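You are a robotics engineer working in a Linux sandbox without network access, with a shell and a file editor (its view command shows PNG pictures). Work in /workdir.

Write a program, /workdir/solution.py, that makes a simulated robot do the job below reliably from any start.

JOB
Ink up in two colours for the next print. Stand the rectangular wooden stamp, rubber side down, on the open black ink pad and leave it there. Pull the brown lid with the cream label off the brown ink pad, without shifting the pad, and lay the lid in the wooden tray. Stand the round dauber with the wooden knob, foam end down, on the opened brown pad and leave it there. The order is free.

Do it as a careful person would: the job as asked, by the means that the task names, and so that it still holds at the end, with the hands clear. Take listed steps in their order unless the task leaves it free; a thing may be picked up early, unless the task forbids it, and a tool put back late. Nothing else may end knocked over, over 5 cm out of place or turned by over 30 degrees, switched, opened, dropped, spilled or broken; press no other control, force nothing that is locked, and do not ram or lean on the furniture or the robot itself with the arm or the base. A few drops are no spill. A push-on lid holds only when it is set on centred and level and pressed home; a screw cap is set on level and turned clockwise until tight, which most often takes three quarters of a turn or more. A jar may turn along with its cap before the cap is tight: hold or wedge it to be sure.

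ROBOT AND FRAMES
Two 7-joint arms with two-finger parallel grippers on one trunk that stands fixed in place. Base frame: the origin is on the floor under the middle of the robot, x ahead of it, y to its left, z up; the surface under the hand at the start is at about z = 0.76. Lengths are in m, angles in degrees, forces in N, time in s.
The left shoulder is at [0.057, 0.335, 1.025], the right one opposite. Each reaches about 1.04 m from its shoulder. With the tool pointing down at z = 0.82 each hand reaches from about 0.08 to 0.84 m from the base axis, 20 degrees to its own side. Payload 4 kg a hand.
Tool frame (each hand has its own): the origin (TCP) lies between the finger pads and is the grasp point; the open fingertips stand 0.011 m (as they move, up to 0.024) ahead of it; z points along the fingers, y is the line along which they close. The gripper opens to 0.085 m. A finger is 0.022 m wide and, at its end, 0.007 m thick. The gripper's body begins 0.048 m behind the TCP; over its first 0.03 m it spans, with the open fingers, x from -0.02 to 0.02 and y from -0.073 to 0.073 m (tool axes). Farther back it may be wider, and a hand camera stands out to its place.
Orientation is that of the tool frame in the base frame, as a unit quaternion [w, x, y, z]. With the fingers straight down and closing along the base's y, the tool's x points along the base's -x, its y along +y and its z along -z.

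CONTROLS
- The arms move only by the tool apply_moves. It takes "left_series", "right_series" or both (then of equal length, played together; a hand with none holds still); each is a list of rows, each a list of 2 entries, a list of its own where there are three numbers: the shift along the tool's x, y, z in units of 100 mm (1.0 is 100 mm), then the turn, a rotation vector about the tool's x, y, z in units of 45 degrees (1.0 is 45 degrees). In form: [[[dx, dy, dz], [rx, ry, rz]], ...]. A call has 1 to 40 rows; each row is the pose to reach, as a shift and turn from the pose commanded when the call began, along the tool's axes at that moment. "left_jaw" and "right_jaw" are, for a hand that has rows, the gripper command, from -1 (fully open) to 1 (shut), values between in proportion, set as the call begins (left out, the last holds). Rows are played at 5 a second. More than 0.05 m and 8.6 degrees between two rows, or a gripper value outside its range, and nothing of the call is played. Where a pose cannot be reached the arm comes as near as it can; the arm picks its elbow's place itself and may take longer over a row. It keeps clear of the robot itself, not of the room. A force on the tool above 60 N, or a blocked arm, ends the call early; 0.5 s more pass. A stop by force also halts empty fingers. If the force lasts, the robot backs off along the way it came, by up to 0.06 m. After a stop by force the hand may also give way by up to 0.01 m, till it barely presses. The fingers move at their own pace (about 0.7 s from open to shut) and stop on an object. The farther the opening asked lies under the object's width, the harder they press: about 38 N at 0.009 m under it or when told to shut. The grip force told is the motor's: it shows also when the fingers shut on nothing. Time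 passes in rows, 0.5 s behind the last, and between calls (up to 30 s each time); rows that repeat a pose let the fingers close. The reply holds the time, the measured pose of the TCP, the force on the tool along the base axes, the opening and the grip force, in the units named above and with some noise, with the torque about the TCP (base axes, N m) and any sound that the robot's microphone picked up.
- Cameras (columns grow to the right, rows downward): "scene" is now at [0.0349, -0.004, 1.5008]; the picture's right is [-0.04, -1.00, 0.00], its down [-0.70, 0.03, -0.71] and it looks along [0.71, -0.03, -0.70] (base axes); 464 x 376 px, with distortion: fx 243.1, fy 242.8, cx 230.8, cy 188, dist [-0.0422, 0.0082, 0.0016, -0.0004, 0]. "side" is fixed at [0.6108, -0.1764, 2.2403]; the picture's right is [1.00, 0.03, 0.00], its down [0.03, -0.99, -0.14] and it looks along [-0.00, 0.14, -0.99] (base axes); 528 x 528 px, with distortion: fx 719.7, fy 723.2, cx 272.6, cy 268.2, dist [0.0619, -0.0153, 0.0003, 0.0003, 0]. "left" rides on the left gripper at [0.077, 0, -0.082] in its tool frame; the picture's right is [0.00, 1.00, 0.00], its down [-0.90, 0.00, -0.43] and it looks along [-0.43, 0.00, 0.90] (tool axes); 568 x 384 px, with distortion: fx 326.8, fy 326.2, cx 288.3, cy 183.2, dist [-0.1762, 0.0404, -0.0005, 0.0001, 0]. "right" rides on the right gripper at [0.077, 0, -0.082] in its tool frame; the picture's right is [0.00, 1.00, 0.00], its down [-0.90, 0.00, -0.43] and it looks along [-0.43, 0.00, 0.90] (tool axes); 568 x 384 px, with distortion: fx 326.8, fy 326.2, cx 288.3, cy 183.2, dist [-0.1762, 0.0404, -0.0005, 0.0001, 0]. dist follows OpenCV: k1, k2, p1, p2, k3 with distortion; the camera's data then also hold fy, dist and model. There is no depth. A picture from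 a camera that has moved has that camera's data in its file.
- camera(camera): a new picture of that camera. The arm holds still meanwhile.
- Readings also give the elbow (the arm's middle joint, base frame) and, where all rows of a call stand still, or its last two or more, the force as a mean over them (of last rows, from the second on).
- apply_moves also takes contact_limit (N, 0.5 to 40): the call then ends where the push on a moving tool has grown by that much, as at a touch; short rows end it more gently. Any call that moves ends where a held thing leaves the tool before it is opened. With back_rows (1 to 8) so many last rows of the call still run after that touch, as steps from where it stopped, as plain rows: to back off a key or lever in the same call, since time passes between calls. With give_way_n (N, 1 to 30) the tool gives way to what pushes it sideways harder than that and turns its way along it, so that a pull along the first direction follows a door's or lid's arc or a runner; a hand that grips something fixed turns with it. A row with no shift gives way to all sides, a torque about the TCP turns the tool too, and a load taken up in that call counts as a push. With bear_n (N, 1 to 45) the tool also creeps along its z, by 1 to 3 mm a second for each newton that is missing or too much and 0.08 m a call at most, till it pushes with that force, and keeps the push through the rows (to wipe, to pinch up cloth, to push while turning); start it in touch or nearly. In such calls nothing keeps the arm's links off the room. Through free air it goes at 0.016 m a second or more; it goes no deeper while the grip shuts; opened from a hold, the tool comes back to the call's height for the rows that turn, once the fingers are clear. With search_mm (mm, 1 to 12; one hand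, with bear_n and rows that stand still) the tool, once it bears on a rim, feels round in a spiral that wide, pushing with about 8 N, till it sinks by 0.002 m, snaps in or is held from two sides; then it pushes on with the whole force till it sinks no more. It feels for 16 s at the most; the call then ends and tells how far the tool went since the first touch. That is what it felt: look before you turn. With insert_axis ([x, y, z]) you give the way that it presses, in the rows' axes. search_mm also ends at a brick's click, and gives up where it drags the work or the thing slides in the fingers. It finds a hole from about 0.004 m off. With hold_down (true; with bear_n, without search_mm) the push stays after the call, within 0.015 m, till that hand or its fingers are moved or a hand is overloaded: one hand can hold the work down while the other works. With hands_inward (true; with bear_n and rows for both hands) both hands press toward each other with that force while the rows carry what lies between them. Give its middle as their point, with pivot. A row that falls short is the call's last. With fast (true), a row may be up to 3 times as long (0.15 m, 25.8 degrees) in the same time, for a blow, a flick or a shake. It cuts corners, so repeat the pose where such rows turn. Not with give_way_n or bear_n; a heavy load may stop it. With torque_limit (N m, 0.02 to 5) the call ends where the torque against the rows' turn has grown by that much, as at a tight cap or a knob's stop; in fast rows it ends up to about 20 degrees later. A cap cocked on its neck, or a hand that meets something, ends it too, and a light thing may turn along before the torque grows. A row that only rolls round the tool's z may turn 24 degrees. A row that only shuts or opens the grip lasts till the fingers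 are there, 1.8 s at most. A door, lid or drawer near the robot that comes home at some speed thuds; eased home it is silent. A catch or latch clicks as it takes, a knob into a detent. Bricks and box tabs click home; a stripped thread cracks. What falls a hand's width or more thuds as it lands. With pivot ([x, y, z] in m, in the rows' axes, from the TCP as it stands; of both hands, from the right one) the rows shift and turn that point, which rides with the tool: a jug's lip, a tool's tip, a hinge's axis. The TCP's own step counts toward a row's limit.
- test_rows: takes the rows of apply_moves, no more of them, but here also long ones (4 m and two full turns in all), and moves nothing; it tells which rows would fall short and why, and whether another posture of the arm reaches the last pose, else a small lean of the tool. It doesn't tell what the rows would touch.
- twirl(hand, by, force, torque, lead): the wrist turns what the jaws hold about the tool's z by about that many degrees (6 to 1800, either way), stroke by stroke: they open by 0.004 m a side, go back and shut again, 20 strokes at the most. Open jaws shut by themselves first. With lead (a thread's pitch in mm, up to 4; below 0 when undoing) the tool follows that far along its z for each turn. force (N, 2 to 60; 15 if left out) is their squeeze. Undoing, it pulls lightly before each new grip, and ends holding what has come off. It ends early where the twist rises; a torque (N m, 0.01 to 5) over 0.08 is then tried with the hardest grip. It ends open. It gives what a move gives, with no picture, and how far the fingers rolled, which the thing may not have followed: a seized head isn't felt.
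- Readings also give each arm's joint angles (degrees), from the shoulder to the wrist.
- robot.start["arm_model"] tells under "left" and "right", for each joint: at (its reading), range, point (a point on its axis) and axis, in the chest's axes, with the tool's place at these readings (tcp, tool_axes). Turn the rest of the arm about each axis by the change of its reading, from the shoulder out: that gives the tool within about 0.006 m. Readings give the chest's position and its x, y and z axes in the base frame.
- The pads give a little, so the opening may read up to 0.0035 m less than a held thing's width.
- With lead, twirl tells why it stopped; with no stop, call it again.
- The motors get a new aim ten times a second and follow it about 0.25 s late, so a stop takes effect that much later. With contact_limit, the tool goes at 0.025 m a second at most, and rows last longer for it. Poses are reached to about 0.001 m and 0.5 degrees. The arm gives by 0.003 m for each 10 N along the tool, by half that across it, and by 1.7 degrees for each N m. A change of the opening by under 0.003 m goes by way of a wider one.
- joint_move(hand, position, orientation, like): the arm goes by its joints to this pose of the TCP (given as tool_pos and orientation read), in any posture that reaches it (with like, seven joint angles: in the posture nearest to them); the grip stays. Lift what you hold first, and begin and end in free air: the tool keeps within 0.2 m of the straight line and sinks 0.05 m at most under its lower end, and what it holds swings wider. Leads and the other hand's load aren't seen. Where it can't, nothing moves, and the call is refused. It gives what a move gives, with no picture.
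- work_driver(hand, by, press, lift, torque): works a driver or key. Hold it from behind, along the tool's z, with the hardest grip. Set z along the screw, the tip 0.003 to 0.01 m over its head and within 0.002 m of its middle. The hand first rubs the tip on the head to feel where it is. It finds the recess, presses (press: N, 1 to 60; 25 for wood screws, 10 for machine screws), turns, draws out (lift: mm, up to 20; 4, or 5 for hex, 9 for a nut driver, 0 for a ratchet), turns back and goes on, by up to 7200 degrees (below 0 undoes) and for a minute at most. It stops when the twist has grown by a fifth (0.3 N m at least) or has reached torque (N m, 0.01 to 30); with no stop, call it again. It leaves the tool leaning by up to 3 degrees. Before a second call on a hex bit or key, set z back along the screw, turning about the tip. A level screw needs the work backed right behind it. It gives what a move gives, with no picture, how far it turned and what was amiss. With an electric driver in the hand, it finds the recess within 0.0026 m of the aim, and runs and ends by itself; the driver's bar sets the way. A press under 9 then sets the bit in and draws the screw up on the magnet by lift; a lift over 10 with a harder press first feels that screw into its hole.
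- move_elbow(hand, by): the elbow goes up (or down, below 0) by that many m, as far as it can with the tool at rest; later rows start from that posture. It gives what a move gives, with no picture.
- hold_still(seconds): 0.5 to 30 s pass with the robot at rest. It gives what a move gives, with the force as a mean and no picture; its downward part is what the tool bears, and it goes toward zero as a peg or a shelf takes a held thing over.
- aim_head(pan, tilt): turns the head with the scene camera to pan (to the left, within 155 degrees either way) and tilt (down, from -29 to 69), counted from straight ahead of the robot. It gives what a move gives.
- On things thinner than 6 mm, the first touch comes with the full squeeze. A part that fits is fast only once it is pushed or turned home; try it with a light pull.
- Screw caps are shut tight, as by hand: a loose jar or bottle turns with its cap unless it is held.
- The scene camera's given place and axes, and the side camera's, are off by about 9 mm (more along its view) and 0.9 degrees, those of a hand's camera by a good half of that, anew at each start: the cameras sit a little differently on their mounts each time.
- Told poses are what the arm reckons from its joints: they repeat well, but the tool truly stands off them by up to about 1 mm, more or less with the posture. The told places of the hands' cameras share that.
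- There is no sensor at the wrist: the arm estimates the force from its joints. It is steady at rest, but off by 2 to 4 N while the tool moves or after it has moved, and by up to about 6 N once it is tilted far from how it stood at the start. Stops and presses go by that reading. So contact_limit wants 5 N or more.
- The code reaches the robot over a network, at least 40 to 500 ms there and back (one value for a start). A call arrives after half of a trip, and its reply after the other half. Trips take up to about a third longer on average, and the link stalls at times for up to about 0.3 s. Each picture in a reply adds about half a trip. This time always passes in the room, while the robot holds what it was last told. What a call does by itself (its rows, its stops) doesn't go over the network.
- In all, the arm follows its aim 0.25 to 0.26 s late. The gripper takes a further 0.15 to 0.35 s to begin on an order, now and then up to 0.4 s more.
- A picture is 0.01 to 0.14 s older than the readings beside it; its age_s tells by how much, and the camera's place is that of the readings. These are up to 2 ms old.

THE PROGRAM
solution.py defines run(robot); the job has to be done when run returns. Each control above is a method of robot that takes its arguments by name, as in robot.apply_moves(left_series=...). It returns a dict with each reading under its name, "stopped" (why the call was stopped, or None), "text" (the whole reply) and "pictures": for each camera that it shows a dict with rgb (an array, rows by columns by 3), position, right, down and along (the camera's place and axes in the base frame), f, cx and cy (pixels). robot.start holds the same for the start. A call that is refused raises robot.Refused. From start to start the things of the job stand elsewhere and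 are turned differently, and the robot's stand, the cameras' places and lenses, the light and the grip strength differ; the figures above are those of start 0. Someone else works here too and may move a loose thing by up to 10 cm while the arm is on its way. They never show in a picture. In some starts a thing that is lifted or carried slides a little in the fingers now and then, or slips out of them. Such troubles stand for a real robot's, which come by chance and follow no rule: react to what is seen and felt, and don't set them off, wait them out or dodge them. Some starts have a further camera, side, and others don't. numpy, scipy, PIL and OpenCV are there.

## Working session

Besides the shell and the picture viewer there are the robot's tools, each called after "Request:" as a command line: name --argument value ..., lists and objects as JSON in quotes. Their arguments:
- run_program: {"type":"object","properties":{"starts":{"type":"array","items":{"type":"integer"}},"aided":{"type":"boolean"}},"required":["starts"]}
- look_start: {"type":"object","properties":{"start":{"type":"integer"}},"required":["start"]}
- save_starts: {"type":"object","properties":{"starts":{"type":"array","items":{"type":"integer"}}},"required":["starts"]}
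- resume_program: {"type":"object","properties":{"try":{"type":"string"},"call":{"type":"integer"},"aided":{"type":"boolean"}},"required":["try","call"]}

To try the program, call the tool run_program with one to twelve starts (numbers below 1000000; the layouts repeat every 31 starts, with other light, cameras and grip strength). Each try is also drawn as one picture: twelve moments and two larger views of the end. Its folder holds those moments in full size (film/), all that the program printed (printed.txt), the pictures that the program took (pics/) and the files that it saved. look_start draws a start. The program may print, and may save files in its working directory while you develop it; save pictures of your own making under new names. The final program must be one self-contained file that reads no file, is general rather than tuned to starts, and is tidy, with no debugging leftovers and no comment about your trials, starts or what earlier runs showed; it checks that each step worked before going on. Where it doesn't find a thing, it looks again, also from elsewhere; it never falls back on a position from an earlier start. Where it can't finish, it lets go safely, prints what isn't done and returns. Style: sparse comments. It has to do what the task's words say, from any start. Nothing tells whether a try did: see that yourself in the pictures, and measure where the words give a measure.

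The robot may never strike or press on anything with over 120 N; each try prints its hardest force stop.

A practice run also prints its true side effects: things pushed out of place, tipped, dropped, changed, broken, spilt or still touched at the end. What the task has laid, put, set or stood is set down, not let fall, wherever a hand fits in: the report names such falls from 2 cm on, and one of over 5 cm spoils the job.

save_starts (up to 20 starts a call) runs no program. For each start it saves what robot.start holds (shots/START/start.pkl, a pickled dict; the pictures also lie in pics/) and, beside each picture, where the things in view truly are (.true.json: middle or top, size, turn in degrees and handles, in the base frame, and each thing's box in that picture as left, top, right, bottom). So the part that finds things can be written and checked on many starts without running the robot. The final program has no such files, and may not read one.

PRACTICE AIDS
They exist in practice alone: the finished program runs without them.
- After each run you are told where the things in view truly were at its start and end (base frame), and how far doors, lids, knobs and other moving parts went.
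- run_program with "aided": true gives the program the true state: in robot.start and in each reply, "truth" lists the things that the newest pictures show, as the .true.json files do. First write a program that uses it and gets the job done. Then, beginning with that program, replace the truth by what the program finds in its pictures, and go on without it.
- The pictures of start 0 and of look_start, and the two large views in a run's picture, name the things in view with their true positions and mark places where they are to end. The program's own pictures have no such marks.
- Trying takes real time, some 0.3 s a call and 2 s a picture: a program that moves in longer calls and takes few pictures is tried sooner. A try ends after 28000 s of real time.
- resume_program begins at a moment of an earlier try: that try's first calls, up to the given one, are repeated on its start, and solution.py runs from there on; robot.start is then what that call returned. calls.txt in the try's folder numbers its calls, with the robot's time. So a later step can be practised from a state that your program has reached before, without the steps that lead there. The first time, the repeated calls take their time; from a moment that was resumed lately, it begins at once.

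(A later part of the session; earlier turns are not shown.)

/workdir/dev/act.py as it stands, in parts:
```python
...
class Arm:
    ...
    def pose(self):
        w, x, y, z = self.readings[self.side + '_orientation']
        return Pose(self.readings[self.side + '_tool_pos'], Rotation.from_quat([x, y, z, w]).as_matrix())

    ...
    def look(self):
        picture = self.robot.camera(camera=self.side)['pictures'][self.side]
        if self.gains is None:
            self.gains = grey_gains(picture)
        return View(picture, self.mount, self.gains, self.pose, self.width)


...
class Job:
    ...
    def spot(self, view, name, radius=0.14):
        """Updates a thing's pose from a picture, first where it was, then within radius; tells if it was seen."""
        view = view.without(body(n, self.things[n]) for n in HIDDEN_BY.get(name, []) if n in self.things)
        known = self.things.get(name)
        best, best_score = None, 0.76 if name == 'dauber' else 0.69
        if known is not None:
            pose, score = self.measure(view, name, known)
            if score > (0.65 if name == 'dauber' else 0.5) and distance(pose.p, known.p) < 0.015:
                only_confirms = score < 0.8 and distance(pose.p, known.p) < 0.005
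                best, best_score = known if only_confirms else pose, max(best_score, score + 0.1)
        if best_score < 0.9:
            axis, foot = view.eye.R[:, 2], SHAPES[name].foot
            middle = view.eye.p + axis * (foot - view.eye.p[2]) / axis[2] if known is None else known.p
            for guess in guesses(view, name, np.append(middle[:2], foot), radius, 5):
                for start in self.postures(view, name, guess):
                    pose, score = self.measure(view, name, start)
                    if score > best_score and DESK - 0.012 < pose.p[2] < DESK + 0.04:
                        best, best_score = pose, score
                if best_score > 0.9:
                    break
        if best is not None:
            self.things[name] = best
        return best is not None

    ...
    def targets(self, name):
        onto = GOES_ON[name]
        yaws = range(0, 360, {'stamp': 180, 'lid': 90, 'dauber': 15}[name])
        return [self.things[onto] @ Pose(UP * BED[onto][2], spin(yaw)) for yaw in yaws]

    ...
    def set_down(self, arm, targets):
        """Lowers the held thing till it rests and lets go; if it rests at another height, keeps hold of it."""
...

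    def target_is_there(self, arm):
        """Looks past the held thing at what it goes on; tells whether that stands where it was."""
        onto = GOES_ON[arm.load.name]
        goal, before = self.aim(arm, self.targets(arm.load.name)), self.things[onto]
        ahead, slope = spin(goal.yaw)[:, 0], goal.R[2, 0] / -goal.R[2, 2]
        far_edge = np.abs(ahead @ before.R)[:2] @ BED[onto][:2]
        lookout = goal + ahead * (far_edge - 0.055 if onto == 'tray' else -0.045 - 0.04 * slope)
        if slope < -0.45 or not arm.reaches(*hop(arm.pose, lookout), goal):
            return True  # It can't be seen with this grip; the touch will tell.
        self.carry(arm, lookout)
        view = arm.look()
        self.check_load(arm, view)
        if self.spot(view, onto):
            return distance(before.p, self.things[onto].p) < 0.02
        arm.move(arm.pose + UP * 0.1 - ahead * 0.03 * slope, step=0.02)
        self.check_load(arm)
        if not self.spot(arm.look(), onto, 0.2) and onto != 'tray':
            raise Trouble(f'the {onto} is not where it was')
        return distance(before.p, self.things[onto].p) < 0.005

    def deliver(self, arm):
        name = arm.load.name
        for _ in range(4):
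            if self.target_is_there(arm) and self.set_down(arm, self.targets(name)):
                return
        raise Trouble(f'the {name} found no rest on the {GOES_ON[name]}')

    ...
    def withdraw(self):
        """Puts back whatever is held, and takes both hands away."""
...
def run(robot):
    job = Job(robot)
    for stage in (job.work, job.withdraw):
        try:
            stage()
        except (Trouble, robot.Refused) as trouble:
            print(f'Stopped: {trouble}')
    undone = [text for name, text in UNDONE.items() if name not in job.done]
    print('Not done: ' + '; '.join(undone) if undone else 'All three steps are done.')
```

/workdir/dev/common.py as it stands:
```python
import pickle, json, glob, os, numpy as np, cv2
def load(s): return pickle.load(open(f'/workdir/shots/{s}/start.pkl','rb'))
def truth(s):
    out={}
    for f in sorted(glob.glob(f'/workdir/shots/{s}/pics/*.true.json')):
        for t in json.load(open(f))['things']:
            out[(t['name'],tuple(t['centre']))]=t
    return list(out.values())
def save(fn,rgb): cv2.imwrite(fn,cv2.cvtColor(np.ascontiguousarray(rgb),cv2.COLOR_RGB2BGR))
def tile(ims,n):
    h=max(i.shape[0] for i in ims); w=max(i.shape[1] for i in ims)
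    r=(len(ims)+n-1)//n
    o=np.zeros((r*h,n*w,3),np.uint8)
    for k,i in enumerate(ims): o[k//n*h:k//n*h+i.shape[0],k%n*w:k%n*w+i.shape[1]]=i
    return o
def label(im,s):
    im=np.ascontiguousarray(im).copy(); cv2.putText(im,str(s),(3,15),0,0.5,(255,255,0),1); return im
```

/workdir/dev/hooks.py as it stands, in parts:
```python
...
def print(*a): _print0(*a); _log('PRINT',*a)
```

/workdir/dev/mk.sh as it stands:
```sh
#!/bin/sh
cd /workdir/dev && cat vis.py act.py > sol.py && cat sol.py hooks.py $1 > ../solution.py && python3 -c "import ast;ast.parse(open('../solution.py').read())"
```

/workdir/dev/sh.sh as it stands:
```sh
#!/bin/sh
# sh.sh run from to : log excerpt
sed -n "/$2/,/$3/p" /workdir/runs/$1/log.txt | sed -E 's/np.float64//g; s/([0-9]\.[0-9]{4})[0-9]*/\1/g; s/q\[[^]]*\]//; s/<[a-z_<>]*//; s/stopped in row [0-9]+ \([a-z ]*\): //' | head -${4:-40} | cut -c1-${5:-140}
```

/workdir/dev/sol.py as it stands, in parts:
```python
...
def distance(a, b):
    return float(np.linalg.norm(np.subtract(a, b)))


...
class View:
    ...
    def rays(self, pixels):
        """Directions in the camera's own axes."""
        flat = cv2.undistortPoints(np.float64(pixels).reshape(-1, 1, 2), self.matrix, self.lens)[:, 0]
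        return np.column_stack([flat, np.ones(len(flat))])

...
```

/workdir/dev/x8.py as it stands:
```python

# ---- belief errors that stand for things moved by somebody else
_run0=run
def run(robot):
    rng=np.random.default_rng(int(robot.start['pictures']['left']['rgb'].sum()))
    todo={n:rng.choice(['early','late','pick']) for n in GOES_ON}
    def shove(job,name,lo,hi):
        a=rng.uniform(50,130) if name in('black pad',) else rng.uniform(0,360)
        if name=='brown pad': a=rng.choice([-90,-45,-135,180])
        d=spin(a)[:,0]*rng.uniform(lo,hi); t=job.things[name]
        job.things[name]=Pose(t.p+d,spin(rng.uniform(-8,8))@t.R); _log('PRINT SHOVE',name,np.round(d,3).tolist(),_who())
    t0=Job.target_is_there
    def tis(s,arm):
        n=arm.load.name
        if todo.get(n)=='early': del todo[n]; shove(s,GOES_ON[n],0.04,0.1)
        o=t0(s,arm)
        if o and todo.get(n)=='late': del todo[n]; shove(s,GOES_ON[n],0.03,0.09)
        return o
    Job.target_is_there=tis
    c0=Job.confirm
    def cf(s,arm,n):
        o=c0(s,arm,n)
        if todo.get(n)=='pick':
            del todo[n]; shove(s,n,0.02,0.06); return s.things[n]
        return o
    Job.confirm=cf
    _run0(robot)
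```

Request:
run_program --starts '[1,3,5,7,9,11]' --aided true

```text
start 1: the program ran to its end; ended at 440 s after 229 calls; force stops 0; side effects: none; picture: runs/026_start1/film.png
truly, at the start (base frame, m): wooden stamp middle [0.815, 0.133, 0.776], turned -90.0 degrees; black ink pad middle [0.859, -0.059, 0.771], turned -74.0 degrees; sepia ink pad middle [0.59, -0.05, 0.768], turned 0.0 degrees; tray for finished cards middle [0.594, 0.334, 0.772], turned -46.0 degrees; ink dauber middle [0.656, -0.249, 0.795], turned 145.0 degrees; ink pad lid middle [0.59, -0.05, 0.775], turned 0.0 degrees; pink ledger card middle [0.815, 0.133, 0.763], turned -82.0 degrees; scrap paper sheet middle [0.856, 0.172, 0.763], its own corners [[0.722, 0.319, 0.763], [0.765, -0.004, 0.763], [0.989, 0.026, 0.763], [0.946, 0.349, 0.763]], 100% lying open; square acrylic block middle [0.752, -0.072, 0.77], turned -77.0 degrees; long lettering stamp middle [0.752, -0.072, 0.764], turned 103.0 degrees
truly, at the end (base frame, m): wooden stamp middle [0.867, -0.056, 0.792], turned -73.0 degrees; black ink pad middle [0.86, -0.059, 0.771], turned -73.0 degrees; sepia ink pad middle [0.589, -0.048, 0.768], turned 0.0 degrees; tray for finished cards middle [0.594, 0.334, 0.772], turned -46.0 degrees; ink dauber middle [0.587, -0.05, 0.812], turned 160.0 degrees; ink pad lid middle [0.59, 0.334, 0.771], turned 44.0 degrees; white tag middle [0.74, -0.51, 0.76], turned -96.0 degrees; heat tool cord middle [0.662, -0.696, 0.765]; kraft backing card middle [0.735, -0.65, 0.76], turned -86.0 degrees
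stamp: the black pad is not where it was
lid: the fingers met something
All three steps are done.

start 3: the program ran to its end; ended at 384 s after 263 calls; force stops 0; side effects: none; picture: runs/026_start3/film.png
truly, at the start (base frame, m): wooden stamp middle [0.815, 0.133, 0.776], turned -90.0 degrees; black ink pad middle [0.859, -0.059, 0.771], turned -74.0 degrees; sepia ink pad middle [0.59, -0.05, 0.768], turned 0.0 degrees; tray for finished cards middle [0.593, 0.308, 0.772], turned -70.0 degrees; ink dauber middle [0.536, -0.424, 0.795], turned 151.0 degrees; white tag middle [0.74, -0.51, 0.76], turned -96.0 degrees; ink pad lid middle [0.59, -0.05, 0.775], turned 0.0 degrees; ink pad lid middle [0.814, -0.178, 0.766], turned -4.0 degrees; heat tool switch middle [0.86, -0.521, 0.82], slid to 0.0 (shut 0.0, open 0.012); square acrylic block middle [0.752, -0.072, 0.77], turned -77.0 degrees; long lettering stamp middle [0.752, -0.072, 0.764], turned 103.0 degrees; heat tool middle [0.86, -0.508, 0.788], turned -90.0 degrees; kraft backing card middle [0.735, -0.65, 0.76], turned -86.0 degrees; heat tool cord middle [0.662, -0.696, 0.765]
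truly, at the end (base frame, m): wooden stamp middle [0.861, -0.06, 0.792], turned -73.0 degrees; black ink pad middle [0.86, -0.06, 0.771], turned -73.0 degrees; sepia ink pad middle [0.589, -0.05, 0.768], turned 0.0 degrees; tray for finished cards middle [0.593, 0.308, 0.772], turned -70.0 degrees; ink dauber middle [0.589, -0.051, 0.812], turned -177.0 degrees; ink pad lid middle [0.589, 0.304, 0.771], turned 20.0 degrees; white tag middle [0.74, -0.51, 0.76], turned -96.0 degrees; heat tool cord middle [0.662, -0.696, 0.765]; kraft backing card middle [0.735, -0.65, 0.76], turned -86.0 degrees; heat tool switch middle [0.86, -0.521, 0.82], slid to 0.0 (shut 0.0, open 0.012)
truly, parts that move: heat tool switch slides from 0 (shut) to 12 (open) mm: 0 at the start, 0 to 0 on the way, 0 at the end
dauber: the fingers met something
dauber: the dauber slipped out of the fingers
All three steps are done.

start 5: the program ran to its end; ended at 408 s after 237 calls; force stops 0; side effects: none; picture: runs/026_start5/film.png
truly, at the start (base frame, m): wooden stamp middle [0.815, 0.183, 0.776], turned -90.0 degrees; black ink pad middle [0.859, -0.009, 0.771], turned -74.0 degrees; sepia ink pad middle [0.59, 0.0, 0.768], turned 0.0 degrees; tray for finished cards middle [0.614, 0.326, 0.772], turned 76.0 degrees; ink dauber middle [0.733, -0.311, 0.795], turned -8.0 degrees; ink pad lid middle [0.59, 0.0, 0.775], turned 0.0 degrees; white tag middle [0.74, -0.46, 0.76], turned -96.0 degrees
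truly, at the end (base frame, m): wooden stamp middle [0.859, -0.01, 0.792], turned -73.0 degrees; black ink pad middle [0.86, -0.01, 0.771], turned -73.0 degrees; sepia ink pad middle [0.59, 0.0, 0.768], turned 0.0 degrees; tray for finished cards middle [0.614, 0.326, 0.772], turned 76.0 degrees; ink dauber middle [0.588, -0.001, 0.812], turned 22.0 degrees; ink pad lid middle [0.614, 0.325, 0.771], turned -14.0 degrees; white tag middle [0.74, -0.46, 0.76], turned -96.0 degrees; heat tool cord middle [0.662, -0.646, 0.765]; kraft backing card middle [0.735, -0.6, 0.76], turned -86.0 degrees; heat tool switch middle [0.86, -0.471, 0.82], slid to 0.0 (shut 0.0, open 0.012); heat tool middle [0.86, -0.458, 0.788], turned -90.0 degrees
truly, parts that move: heat tool switch slides from 0 (shut) to 12 (open) mm: 0 at the start, 0 to 0 on the way, 0 at the end
stamp: the black pad is not where it was
dauber: the fingers met something
All three steps are done.

start 7: the program ran to its end; ended at 439 s after 284 calls; force stops 0; side effects: none; picture: runs/026_start7/film.png
truly, at the start (base frame, m): wooden stamp middle [0.715, 0.183, 0.776], turned -90.0 degrees; black ink pad middle [0.759, -0.009, 0.771], turned -74.0 degrees; sepia ink pad middle [0.49, 0.0, 0.768], turned 0.0 degrees; tray for finished cards middle [0.504, 0.386, 0.772], turned 61.0 degrees; ink dauber middle [0.493, -0.399, 0.795], turned 27.0 degrees; ink pad lid middle [0.49, 0.0, 0.775], turned 0.0 degrees; ink pad lid middle [0.714, -0.128, 0.766], turned -4.0 degrees; square acrylic block middle [0.652, -0.022, 0.77], turned -77.0 degrees; long lettering stamp middle [0.652, -0.022, 0.764], turned 103.0 degrees; white tag middle [0.64, -0.46, 0.76], turned -96.0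 degrees; heat tool switch middle [0.76, -0.471, 0.82], slid to 0.0 (shut 0.0, open 0.012); long acrylic block middle [0.82, -0.25, 0.765], turned -6.0 degrees; heat tool middle [0.76, -0.458, 0.788], turned -90.0 degrees; grey pear stamp middle [0.84, -0.095, 0.765], turned -90.0 degrees
truly, at the end (base frame, m): wooden stamp middle [0.758, -0.009, 0.792], turned -73.0 degrees; black ink pad middle [0.76, -0.009, 0.771], turned -74.0 degrees; sepia ink pad middle [0.49, 0.003, 0.768], turned 0.0 degrees; tray for finished cards middle [0.504, 0.386, 0.772], turned 61.0 degrees; ink dauber middle [0.489, 0.002, 0.812], turned -111.0 degrees; ink pad lid middle [0.512, 0.425, 0.771], turned -25.0 degrees; white tag middle [0.64, -0.46, 0.76], turned -96.0 degrees; heat tool switch middle [0.76, -0.471, 0.82], slid to 0.0 (shut 0.0, open 0.012); heat tool cord middle [0.562, -0.646, 0.765]; kraft backing card middle [0.635, -0.6, 0.76], turned -86.0 degrees; heat tool middle [0.76, -0.458, 0.788], turned -90.0 degrees; pink ledger card middle [0.716, 0.183, 0.763], turned -82.0 degrees; scrap paper sheet middle [0.756, 0.222, 0.763], its own corners [[0.622, 0.369, 0.763], [0.665, 0.046, 0.763], [0.889, 0.076, 0.763], [0.846, 0.399, 0.763]], 100% lying open; heat tool plug middle [0.795, -0.673, 0.835], turned 180.0 degrees; 11 Janvier 1896 date stamp middle [0.844, 0.434, 0.769], turned -80.0 degrees; No 7 number stamp middle [0.841, 0.478, 0.769], turned -80.0 degrees
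truly, parts that move: heat tool switch slides from 0 (shut) to 12 (open) mm: 0 at the start, 0 to 0 on the way, 0 at the end
dauber: the dauber slipped out of the fingers
dauber: the dauber found no rest on the brown pad
dauber: the dauber slipped out of the fingers
dauber: the dauber slipped out of the fingers
All three steps are done.

start 9: the program ran to its end; ended at 460 s after 317 calls; force stops 0; side effects: none; picture: runs/026_start9/film.png
truly, at the start (base frame, m): wooden stamp middle [0.765, 0.183, 0.776], turned -90.0 degrees; black ink pad middle [0.809, -0.009, 0.771], turned -74.0 degrees; sepia ink pad middle [0.54, 0.0, 0.768], turned 0.0 degrees; tray for finished cards middle [0.491, 0.328, 0.772], turned -12.0 degrees; ink dauber middle [0.65, -0.172, 0.795], turned 64.0 degrees; ink pad lid middle [0.54, 0.0, 0.775], turned 0.0 degrees; square acrylic block middle [0.702, -0.021, 0.77], turned -77.0 degrees; ink pad lid middle [0.764, -0.128, 0.766], turned -4.0 degrees; long lettering stamp middle [0.702, -0.021, 0.764], turned 103.0 degrees; white tag middle [0.69, -0.46, 0.76], turned -96.0 degrees; long acrylic block middle [0.87, -0.25, 0.765], turned -6.0 degrees
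truly, at the end (base frame, m): wooden stamp middle [0.808, -0.01, 0.792], turned -74.0 degrees; black ink pad middle [0.809, -0.009, 0.771], turned -74.0 degrees; sepia ink pad middle [0.54, 0.001, 0.768], turned 0.0 degrees; tray for finished cards middle [0.491, 0.328, 0.772], turned -12.0 degrees; ink dauber middle [0.536, 0.001, 0.812], turned 80.0 degrees; ink pad lid middle [0.491, 0.327, 0.771], turned -12.0 degrees; white tag middle [0.69, -0.46, 0.76], turned -96.0 degrees; heat tool cord middle [0.612, -0.646, 0.765]; kraft backing card middle [0.685, -0.6, 0.76], turned -86.0 degrees; heat tool middle [0.81, -0.458, 0.788], turned -90.0 degrees; pink ledger card middle [0.764, 0.186, 0.763], turned -83.0 degrees
stamp: the black pad is not where it was
lid: the lid found no rest on the tray
dauber: the brown pad is not where it was
All three steps are done.

start 11: the program ran to its end; ended at 505 s after 335 calls; force stops 0; side effects: none; picture: runs/026_start11/film.png
truly, at the start (base frame, m): wooden stamp middle [0.765, 0.183, 0.776], turned -90.0 degrees; black ink pad middle [0.809, -0.009, 0.771], turned -74.0 degrees; sepia ink pad middle [0.54, 0.0, 0.768], turned 0.0 degrees; tray for finished cards middle [0.515, 0.177, 0.772], turned 48.0 degrees; ink dauber middle [0.535, -0.362, 0.795], turned 47.0 degrees; white tag middle [0.69, -0.46, 0.76], turned -96.0 degrees; ink pad lid middle [0.54, 0.0, 0.775], turned 0.0 degrees; ink pad lid middle [0.764, -0.128, 0.766], turned -4.0 degrees; pink ledger card middle [0.765, 0.183, 0.763], turned -82.0 degrees; scrap paper sheet middle [0.805, 0.223, 0.763], its own corners [[0.672, 0.369, 0.763], [0.715, 0.046, 0.763], [0.939, 0.076, 0.763], [0.896, 0.399, 0.763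]], 100% lying open; square acrylic block middle [0.702, -0.021, 0.77], turned -77.0 degrees; heat tool middle [0.81, -0.458, 0.788], turned -90.0 degrees; long lettering stamp middle [0.702, -0.021, 0.764], turned 103.0 degrees; long acrylic block middle [0.87, -0.25, 0.765], turned -6.0 degrees; kraft backing card middle [0.685, -0.6, 0.76], turned -86.0 degrees; heat tool cord middle [0.612, -0.646, 0.765]
truly, at the end (base frame, m): wooden stamp middle [0.809, -0.008, 0.792], turned -74.0 degrees; black ink pad middle [0.81, -0.008, 0.771], turned -74.0 degrees; sepia ink pad middle [0.538, 0.002, 0.768], turned -1.0 degrees; tray for finished cards middle [0.516, 0.203, 0.772], turned 48.0 degrees; ink dauber middle [0.531, 0.007, 0.812], turned 96.0 degrees; ink pad lid middle [0.517, 0.203, 0.771], turned -42.0 degrees; white tag middle [0.69, -0.46, 0.76], turned -96.0 degrees; heat tool cord middle [0.612, -0.646, 0.765]; kraft backing card middle [0.685, -0.6, 0.76], turned -86.0 degrees; heat tool middle [0.81, -0.458, 0.788], turned -90.0 degrees
truly, parts that move: heat tool switch slides from 0 (shut) to 12 (open) mm: 0 at the start, 0 to 0 on the way, 0 at the end
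stamp: the stamp slipped out of the fingers
lid: the lid found no rest on the tray
dauber: the dauber has moved
All three steps are done.
```

```bash
cd /workdir/dev; for d in ../runs/026_*; do echo "== $d"; grep -E "^PRINT|^TOUCH|^SPOT.*target_is_there|^PLACED.*False \[-?0.0[0-9]*, -?0.0" $d/log.txt | sed -E 's/np.float64//g; s/target_is_there<deliver<place/T/; s/<[a-z_<]*$//; s/ l0.0//' | cut -c1-125; done
```

```text
== ../runs/026_start1
PRINT SHOVE black pad [0.015, 0.083, 0.0] tis
SPOT 20 black pad False [0.8744, 0.0244, 0.762] y-73.5 [0.0, 0.26, 0.15, 0.09, 0.0, 0.15] target_is_there
SPOT 21 black pad False [0.8744, 0.0244, 0.762] y-73.5 [0.0, 0.49, 0.12, 0.21, 0.0, 0.02] target_is_there
PRINT stamp: the black pad is not where it was
SPOT 27 black pad True [0.8638, -0.0567, 0.762] y-73.5 [0.74, 0.62, 0.12, 0.0, 0.04, 0.0] target_is_there
TOUCH stamp 6.9
PRINT SHOVE lid [0.01, 0.023, 0.0] cf
PRINT lid: the fingers met something
SPOT 39 tray True [0.5907, 0.3346, 0.76] y-45.3 [0.0, 0.0, 0.78, 0.28, 0.37, 0.06] target_is_there
TOUCH lid -1.0
SPOT 46 brown pad True [0.5898, -0.0459, 0.76] y0.2 [0.92] target_is_there
PRINT SHOVE brown pad [0.05, -0.05, 0.0] tis
SPOT 48 brown pad True [0.5897, -0.0452, 0.76] y-0.2 [0.0, 0.76] target_is_there
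SPOT 49 brown pad True [0.5898, -0.0457, 0.76] y0.3 [0.9] target_is_there
TOUCH dauber 4.0
PRINT All three steps are done.
== ../runs/026_start11
PRINT stamp: the stamp slipped out of the fingers
PLACED stamp False [-0.0615, -0.0286, 0.0093] y-17.4 l24.3
SPOT 23 black pad True [0.8102, -0.0088, 0.762] y-73.9 [1.0] target_is_there
PRINT SHOVE black pad [0.003, 0.033, 0.0] tis
TOUCH stamp -0.6
PLACED stamp False [-0.0299, 0.0112, 0.0171] y1.7
SPOT 28 black pad True [0.8099, -0.0071, 0.762] y-73.4 [1.0] target_is_there
TOUCH stamp -0.2
SPOT 41 tray True [0.5155, 0.2038, 0.76] y47.6 [0.84] target_is_there
PRINT SHOVE tray [0.055, -0.014, 0.0] tis
SPOT 43 tray False [0.5708, 0.1902, 0.76] y43.3 [0.0, 0.11, 0.0, 0.0, 0.16, 0.28] target_is_there
SPOT 44 tray False [0.5708, 0.1902, 0.76] y43.3 [0.0, 0.0, 0.05, 0.0, 0.0, 0.0] target_is_there
SPOT 46 tray False [0.5708, 0.1902, 0.76] y43.3 [0.0, 0.15, 0.0, 0.0, 0.0, 0.34] target_is_there
SPOT 47 tray False [0.5708, 0.1902, 0.76] y43.3 [0.0, 0.0, 0.0, 0.0, 0.0, 0.0] target_is_there
SPOT 49 tray False [0.5708, 0.1902, 0.76] y43.3 [0.0, 0.14, 0.0, 0.0, 0.22, 0.37] target_is_there
SPOT 50 tray False [0.5708, 0.1902, 0.76] y43.3 [0.0, 0.0, 0.0, 0.0, 0.0, 0.0] target_is_there
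PRINT lid: the lid found no rest on the tray
PLACED lid False [0.0334, -0.0476, 0.0198] y-94.8 l18.8
SPOT 55 tray True [0.5158, 0.204, 0.76] y47.6 [0.82] target_is_there
TOUCH lid -1.2
SPOT 62 brown pad True [0.5384, 0.0025, 0.76] y-0.2 [0.95] target_is_there
PRINT SHOVE brown pad [0.031, -0.031, 0.0] tis
TOUCH dauber 2.0
PLACED dauber False [0.0299, -0.0472, 0.0327] y92.8 l110.2
PRINT dauber: the dauber has moved
PLACED dauber False [0.0323, -0.0425, 0.0173] y89.8 l94.3
TOUCH dauber -0.5
PRINT All three steps are done.
== ../runs/026_start3
SPOT 19 black pad True [0.8594, -0.059, 0.762] y-73.7 [0.68, 0.68, 0.13, 0.0, 0.15, 0.08] target_is_there
PRINT SHOVE black pad [-0.027, 0.069, 0.0] tis
TOUCH stamp -4.0
PLACED stamp False [0.0009, 0.0011, 0.0065] y-4.6 l12.0
SPOT 24 black pad False [0.8327, 0.0105, 0.762] y-78.3 [0.26, 0.26, 0.09, 0.0, 0.12, 0.23] target_is_there
SPOT 25 black pad True [0.8631, -0.0601, 0.762] y-73.5 [0.0, 0.71, 0.05, 0.17, 0.0, 0.21] target_is_there
SPOT 26 black pad True [0.8607, -0.0584, 0.762] y-73.3 [0.82] target_is_there
TOUCH stamp 0.2
SPOT 35 tray True [0.5932, 0.3078, 0.76] y-70.3 [0.79, 0.21, 0.28, 0.79, 0.0, 0.25] target_is_there
PRINT SHOVE tray [0.034, 0.03, 0.0] tis
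SPOT 37 tray False [0.6275, 0.3377, 0.76] y-68.5 [0.0, 0.12, 0.0, 0.0, 0.57, 0.15] target_is_there
SPOT 38 tray False [0.6275, 0.3377, 0.76] y-68.5 [0.0, 0.0, 0.0, 0.0, 0.0, 0.0] target_is_there
SPOT 40 tray False [0.6275, 0.3377, 0.76] y-68.5 [0.0, 0.0, 0.0, 0.6, 0.28, 0.19] target_is_there
SPOT 41 tray True [0.5931, 0.3071, 0.76] y-70.1 [0.0, 0.0, 0.0, 0.0, 0.75, 0.0] target_is_there
SPOT 42 tray True [0.5931, 0.3071, 0.76] y-70.1 [0.77, 0.0, 0.13, 0.21, 0.0, 0.25] target_is_there
TOUCH lid -1.1
PRINT SHOVE dauber [-0.016, 0.031, 0.0] cf
PRINT dauber: the fingers met something
PRINT dauber: the dauber slipped out of the fingers
SPOT 56 brown pad True [0.5917, -0.0475, 0.76] y-0.3 [0.95] target_is_there
TOUCH dauber 3.0
PRINT All three steps are done.
== ../runs/026_start5
PRINT SHOVE black pad [0.027, 0.094, 0.0] tis
SPOT 29 black pad False [0.886, 0.085, 0.762] y-70.5 [0.0, 0.14, 0.51, 0.12, 0.33, 0.0] target_is_there
SPOT 30 black pad False [0.886, 0.085, 0.762] y-70.5 [0.0, 0.19, 0.05, 0.35, 0.09, 0.38] target_is_there
PRINT stamp: the black pad is not where it was
SPOT 36 black pad True [0.8591, -0.0083, 0.762] y-73.5 [0.69, 0.62, 0.16, 0.1, 0.0, 0.1] target_is_there
TOUCH stamp -0.2
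PRINT SHOVE tray [0.067, 0.067, 0.0] tis
SPOT 45 tray False [0.6795, 0.3923, 0.76] y83.0 [0.0, 0.0, 0.0, 0.0, 0.21, 0.37] target_is_there
SPOT 46 tray True [0.6141, 0.3262, 0.76] y75.7 [0.0, 0.0, 0.0, 0.74, 0.0, 0.0] target_is_there
SPOT 47 tray True [0.6141, 0.3262, 0.76] y75.7 [0.78, 0.78, 0.0, 0.22, 0.4, 0.27] target_is_there
TOUCH lid -0.9
PRINT SHOVE dauber [-0.002, -0.039, 0.0] cf
PRINT dauber: the fingers met something
SPOT 57 brown pad True [0.5899, -0.0008, 0.76] y0.1 [0.93] target_is_there
TOUCH dauber 3.6
PRINT All three steps are done.
== ../runs/026_start7
PRINT SHOVE black pad [0.035, 0.047, 0.0] tis
SPOT 19 black pad False [0.7942, 0.0381, 0.762] y-70.9 [0.11, 0.0, 0.29, 0.0, 0.27, 0.12] target_is_there
SPOT 20 black pad True [0.7593, -0.0089, 0.762] y-73.6 [0.06, 0.94] target_is_there
SPOT 21 black pad True [0.7585, -0.0091, 0.762] y-73.5 [1.0] target_is_there
TOUCH stamp -0.4
SPOT 30 tray True [0.5035, 0.3859, 0.76] y60.5 [0.77, 0.77, 0.25, 0.0, 0.0, 0.38] target_is_there
PRINT SHOVE tray [0.008, 0.039, 0.0] tis
TOUCH lid -0.8
PRINT dauber: the dauber slipped out of the fingers
PLACED dauber False [-0.0607, -0.0586, 0.017] y18.4 l94.0
PRINT SHOVE brown pad [0.0, -0.057, 0.0] tis
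PRINT dauber: the dauber found no rest on the brown pad
PLACED dauber False [-0.0567, -0.0138, 0.017] y19.9 l94.0
PRINT dauber: the dauber slipped out of the fingers
PLACED dauber False [-0.0687, -0.0182, 0.017] y19.2 l94.0
PRINT dauber: the dauber slipped out of the fingers
TOUCH dauber 2.7
PRINT All three steps are done.
== ../runs/026_start9
PRINT SHOVE black pad [-0.034, 0.072, 0.0] tis
SPOT 19 black pad False [0.7755, 0.0634, 0.762] y-74.9 [0.0, 0.0, 0.09, 0.13, 0.15, 0.0] target_is_there
SPOT 20 black pad False [0.7755, 0.0634, 0.762] y-74.9 [0.0, 0.47, 0.0, 0.17, 0.11, 0.12] target_is_there
PRINT stamp: the black pad is not where it was
SPOT 26 black pad True [0.809, -0.0079, 0.762] y-73.5 [0.81] target_is_there
TOUCH stamp -0.5
PRINT SHOVE tray [0.043, -0.03, 0.0] tis
SPOT 35 tray False [0.5341, 0.2985, 0.76] y-19.8 [0.0, 0.0, 0.42, 0.0, 0.0, 0.03] target_is_there
SPOT 36 tray False [0.5341, 0.2985, 0.76] y-19.8 [0.0, 0.17, 0.0, 0.33, 0.0, 0.0] target_is_there
SPOT 38 tray False [0.5341, 0.2985, 0.76] y-19.8 [0.0, 0.0, 0.45, 0.0, 0.0, 0.1] target_is_there
SPOT 39 tray False [0.5341, 0.2985, 0.76] y-19.8 [0.0, 0.06, 0.0, 0.0, 0.34, 0.0] target_is_there
SPOT 41 tray False [0.5341, 0.2985, 0.76] y-19.8 [0.0, 0.42, 0.0, 0.0, 0.07, 0.0] target_is_there
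SPOT 42 tray False [0.5341, 0.2985, 0.76] y-19.8 [0.0, 0.0, 0.0, 0.0, 0.0, 0.0] target_is_there
SPOT 44 tray False [0.5341, 0.2985, 0.76] y-19.8 [0.0, 0.38, 0.0, 0.0, 0.13, 0.0] target_is_there
SPOT 45 tray False [0.5341, 0.2985, 0.76] y-19.8 [0.0, 0.0, 0.0, 0.0, 0.0, 0.0] target_is_there
PRINT lid: the lid found no rest on the tray
SPOT 54 tray True [0.4908, 0.3281, 0.76] y-12.1 [0.73, 0.35, 0.0, 0.0, 0.1, 0.0] target_is_there
TOUCH lid -0.6
PRINT SHOVE brown pad [-0.059, -0.059, 0.0] tis
SPOT 61 brown pad False [0.4829, -0.0579, 0.76] y2.9 [0.0, 0.03, 0.0, 0.0, 0.0, 0.0] target_is_there
SPOT 62 brown pad False [0.4829, -0.0579, 0.76] y2.9 [0.0, 0.0, 0.08, 0.12, 0.0, 0.0] target_is_there
PRINT dauber: the brown pad is not where it was
SPOT 68 brown pad True [0.5417, 0.0014, 0.76] y0.4 [0.94] target_is_there
TOUCH dauber 2.6
PRINT All three steps are done.
```

```bash
cd /workdir/dev; ./sh.sh 026_start11 "SPOT 47 tray" "PLACED lid False" 34 150; python3 rp.py 3 0.8 026_start11:43,44 026_start9:35,36 026_start5:45,46
```

```text
SPOT 47 tray False [0.5708, 0.1902, 0.76] y43.3 l0.0 [0.0, 0.0, 0.0, 0.0, 0.0, 0.0] target_is_there
  carry l t308 [0.5863, 0.1739, 0.9266] y-45 t3 F[-0.6, 0.8, -0.8] w0.0698 g28.0   
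  carry l t309 [0.5781, 0.1833, 0.8266] y-45 t2 F[0.2, -0.1, 0.1] w0.0698 g28.4   
LOAD 48 lid True [-0.0104, -0.0012, 0.0277] [0.5707, 0.1909, 0.7989] y-46.7 l0.4 [1.0]
  carry l t311 [0.5781, 0.1832, 0.8266] y-45 t2 F[0.4, -0.4, 0.0] w0.0698 g28.6   
  carry l t312 [0.578, 0.1833, 0.8277] y-45 t2 F[0.5, -0.1, 0.4] w0.0698 g28.4   
  lower l t314 [0.5782, 0.1828, 0.8112] y-45 t2 F[0.3, -0.3, -0.1] w0.0698 g28.6  the force on the tool changed by as much as was asked; the commanded
  carry l t315 [0.5783, 0.1823, 0.8267] y-45 t2 F[0.3, 1.0, 0.4] w0.0698 g28.3   
  carry l t316 [0.5863, 0.1746, 0.8264] y-45 t2 F[1.0, 0.3, -2.0] w0.0698 g27.9   
LOAD 49 lid True [-0.0108, -0.0013, 0.0275] [0.5789, 0.1823, 0.7988] y-46.8 l0.3 [1.0]
SPOT 49 tray False [0.5708, 0.1902, 0.76] y43.3 l0.0 [0.0, 0.14, 0.0, 0.0, 0.22, 0.37] target_is_there
  target_is_there l t319 [0.5865, 0.1752, 0.9274] y-45 t2 F[0.2, 0.6, -0.2] w0.0698 g28.1   
SPOT 50 tray False [0.5708, 0.1902, 0.76] y43.3 l0.0 [0.0, 0.0, 0.0, 0.0, 0.0, 0.0] target_is_there
  carry l t320 [0.5865, 0.1753, 0.927] y-45 t2 F[0.1, 0.3, 0.5] w0.0698 g28.4   
  carry l t322 [0.5777, 0.1821, 0.8265] y-45 t3 F[1.4, -0.2, -0.2] w0.0698 g28.2   
LOAD 51 lid True [-0.0105, -0.0014, 0.0274] [0.5704, 0.1897, 0.799] y-46.8 l0.0 [1.0]
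  carry l t324 [0.5778, 0.1821, 0.8264] y-45 t3 F[1.4, 0.1, -0.3] w0.0691 g28.4   
  carry l t325 [0.5779, 0.1832, 0.8265] y-45 t3 F[1.1, 0.5, 0.1] w0.0698 g28.6   
  lower l t326 [0.5783, 0.1827, 0.8111] y-45 t3 F[0.5, -0.5, -0.7] w0.0698 g28.4  the force on the tool changed by as much as was asked; the commanded
PRINT lid: the lid found no rest on the tray
  carry l t328 [0.5789, 0.1821, 0.8269] y-45 t2 F[-0.6, 1.3, -1.4] w0.0127 g1.9  the held thing left the tool; the commanded pose is now the measured 
  set_width l t330 [0.5792, 0.1821, 0.827] y-45 t3 F[-0.8, 0.6, -1.1] w0.0248 g0.0   
  withdraw l t332 [0.5798, 0.1829, 0.9303] y-45 t3 F[1.0, -1.1, -0.1] w0.0248 g0.0   
  travel l t336 [0.4804, 0.4202, 1.02] y-0 t20 F[0.0, -0.1, -0.1] w0.0853 g0.1   
  swing r t342 [0.48, -0.4207, 1.0199] y0 t20 F[-0.9, 0.7, 0.2] w0.0787 g0.1   
  travel l t345 [0.5163, 0.2048, 0.8756] y-16 t25 F[0.0, 1.2, -1.2] w0.0853 g0.0   
SPOT 52 lid True [0.5741, 0.1957, 0.7798] y-47.3 l18.8 [0.81, 1.0, 0.81, 1.0] look_close
SPOT 52 tray True [0.5164, 0.2032, 0.76] y47.5 l0.0 [0.0, 0.85, 0.33, 0.1] is_placed
PLACED lid False [0.0334, -0.0476, 0.0198] y-94.8 l18.8
```

View /workdir/dev/sheet.png

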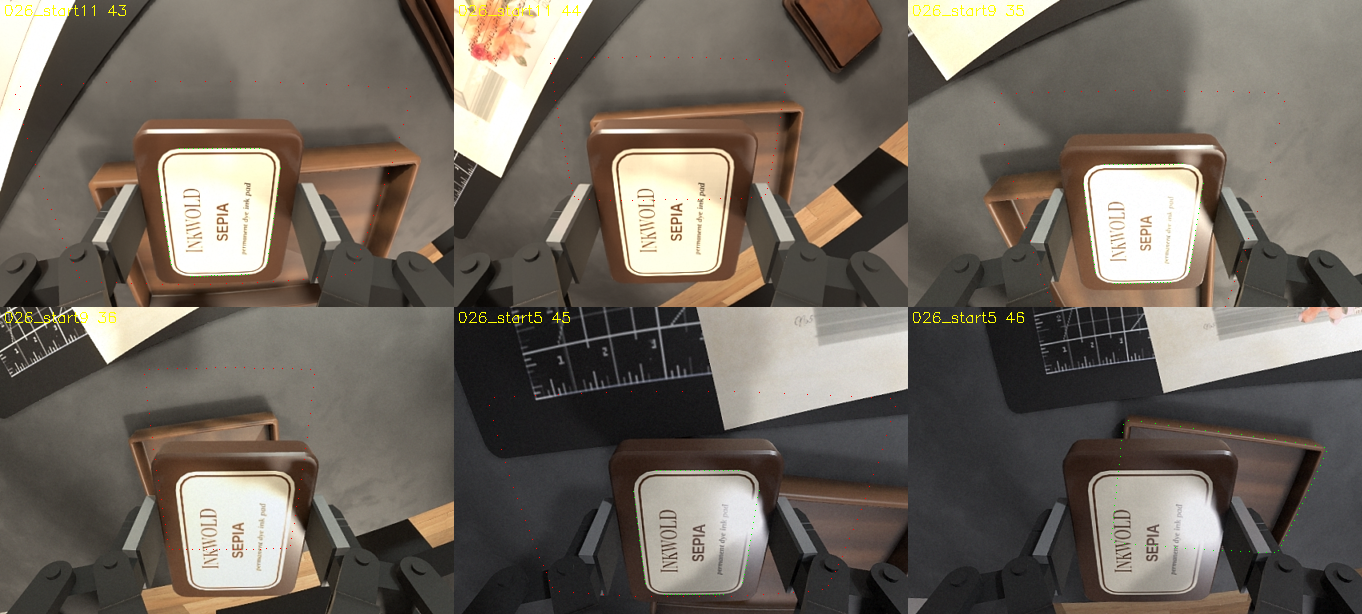

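```bash
cd /workdir/dev; python3 - <<'P'
s=open('act.py').read()
s=s.replace('''    def target_is_there(self, arm):
''','''    def target_is_there(self, arm, by_touch):
''')
s=s.replace('''        if not self.spot(arm.look(), onto, 0.2) and onto != 'tray':
''','''        if not self.spot(arm.look(), onto, 0.2) and not by_touch:
''')
s=s.replace('''        for _ in range(4):
            if self.target_is_there(arm) and self.set_down(arm, self.targets(name)):
                return
''','''        by_touch = name == 'lid' or self.attempts[name] > 0  # The load may hide what it goes on.
        for _ in range(4):
            if self.target_is_there(arm, by_touch) and self.set_down(arm, self.targets(name)):
                return
            by_touch = False
''')
s=s.replace('''            if score > (0.65 if name == 'dauber' else 0.5) and distance(pose.p, known.p) < 0.015:
                only_confirms = score < 0.8 and distance(pose.p, known.p) < 0.005
''','''            least_score, slack = (0.65, 0.005) if name == 'dauber' else (0.5, 0.009)
            if score > least_score and distance(pose.p, known.p) < 0.015:
                only_confirms = score < 0.8 and distance(pose.p, known.p) < slack
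''')
s=s.replace('''        except (Trouble, robot.Refused) as trouble:
            print(f'Stopped: {trouble}')''','''        except Exception as trouble:  # Whatever stopped the work, the hands still let go and withdraw.
            print(f'Stopped: {trouble}')''')
open('act.py','w').write(s)
t=open('x8.py').read().replace('def tis(s,arm):','def tis(s,arm,bt):').replace('o=t0(s,arm)','o=t0(s,arm,bt)')
open('x8.py','w').write(t)
P
./mk.sh; cat ../runs/02[45]_*/log.txt | grep -E "^SPOT.*target_is_there" | sed -E 's/np.float64//g' | awk '{k=$3; if(k=="black"||k=="brown") r=$5; else r=$4; match($0,/l[0-9.]+ \[[0-9.]+/); s=substr($0,RSTART,RLENGTH); sub(/.*\[/,"",s); a[k]=a[k]" "s (r=="True"?"":"!")} END{for(k in a) print k, a[k]}'; cat ../runs/02[45]_*/log.txt | grep -E "^SPOT.*confirm" | sed -E 's/np.float64//g' | awk '{k=$3; match($0,/l[0-9.]+ \[[0-9.]+/); s=substr($0,RSTART,RLENGTH); sub(/.*\[/,"",s); a[k]=a[k]" "s} END{for(k in a) print k, a[k]}';  cat ../runs/02[45]_*/log.txt | grep -E "^(CAL|LOAD).*False|^SPOT.*False.*look_close" | cut -c1-150
```

```text
brown  0.94 0.9 0.94 0.94 0.95 0.98 0.97 0.92 0.9 0.95 0.9 0.95 0.95 0.95 0.95 0.9 0.93 0.94 0.95 0.95
black  0.82 0.72 0.89 1.0 0.74 1.0 0.97 0.81 0.82 0.85 0.76 0.82 0.99 0.71 0.81 0.75 1.0 0.67 0.74 1.0
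tray  0.79 0.71 0.77 0.75 0.74 0.79 0.78 0.73 0.72 0.76 0.72 0.8 0.81 0.78 0.79 0.81 0.74 0.75 0.76 0.79
lid  1.0 0.93 1.0 1.0 0.9 1.0 1.0 0.89 1.0 1.0 0.89 1.0 1.0 0.93 1.0 1.0 0.99 1.0 1.0 0.94 1.0 1.0 0.93 1.0 1.0 0.9 1.0 1.0 0.97 1.0 1.0 0.9 1.0 1.0 0.93 1.0 1.0 0.96 1.0 1.0 0.94 1.0 1.0 0.9 1.0 1.0 0.92 1.0 1.0 0.9 1.0 1.0 0.94 1.0 1.0 0.9 1.0 1.0 0.94 1.0
dauber  0.93 0.94 0.93 0.93 0.8 0.93 0.92 0.93 0.66 0.93 0.76 0.74 0.93 0.93 0.93 0.93 0.94 0.93 0.94 0.91 0.79 0.93
tray  0.78 0.83 0.83 0.83
stamp  1.0 1.0 1.0 1.0 1.0 1.0 1.0 1.0 1.0 1.0 1.0 1.0 1.0 1.0 1.0 1.0 1.0 1.0 1.0 1.0 1.0 1.0
```

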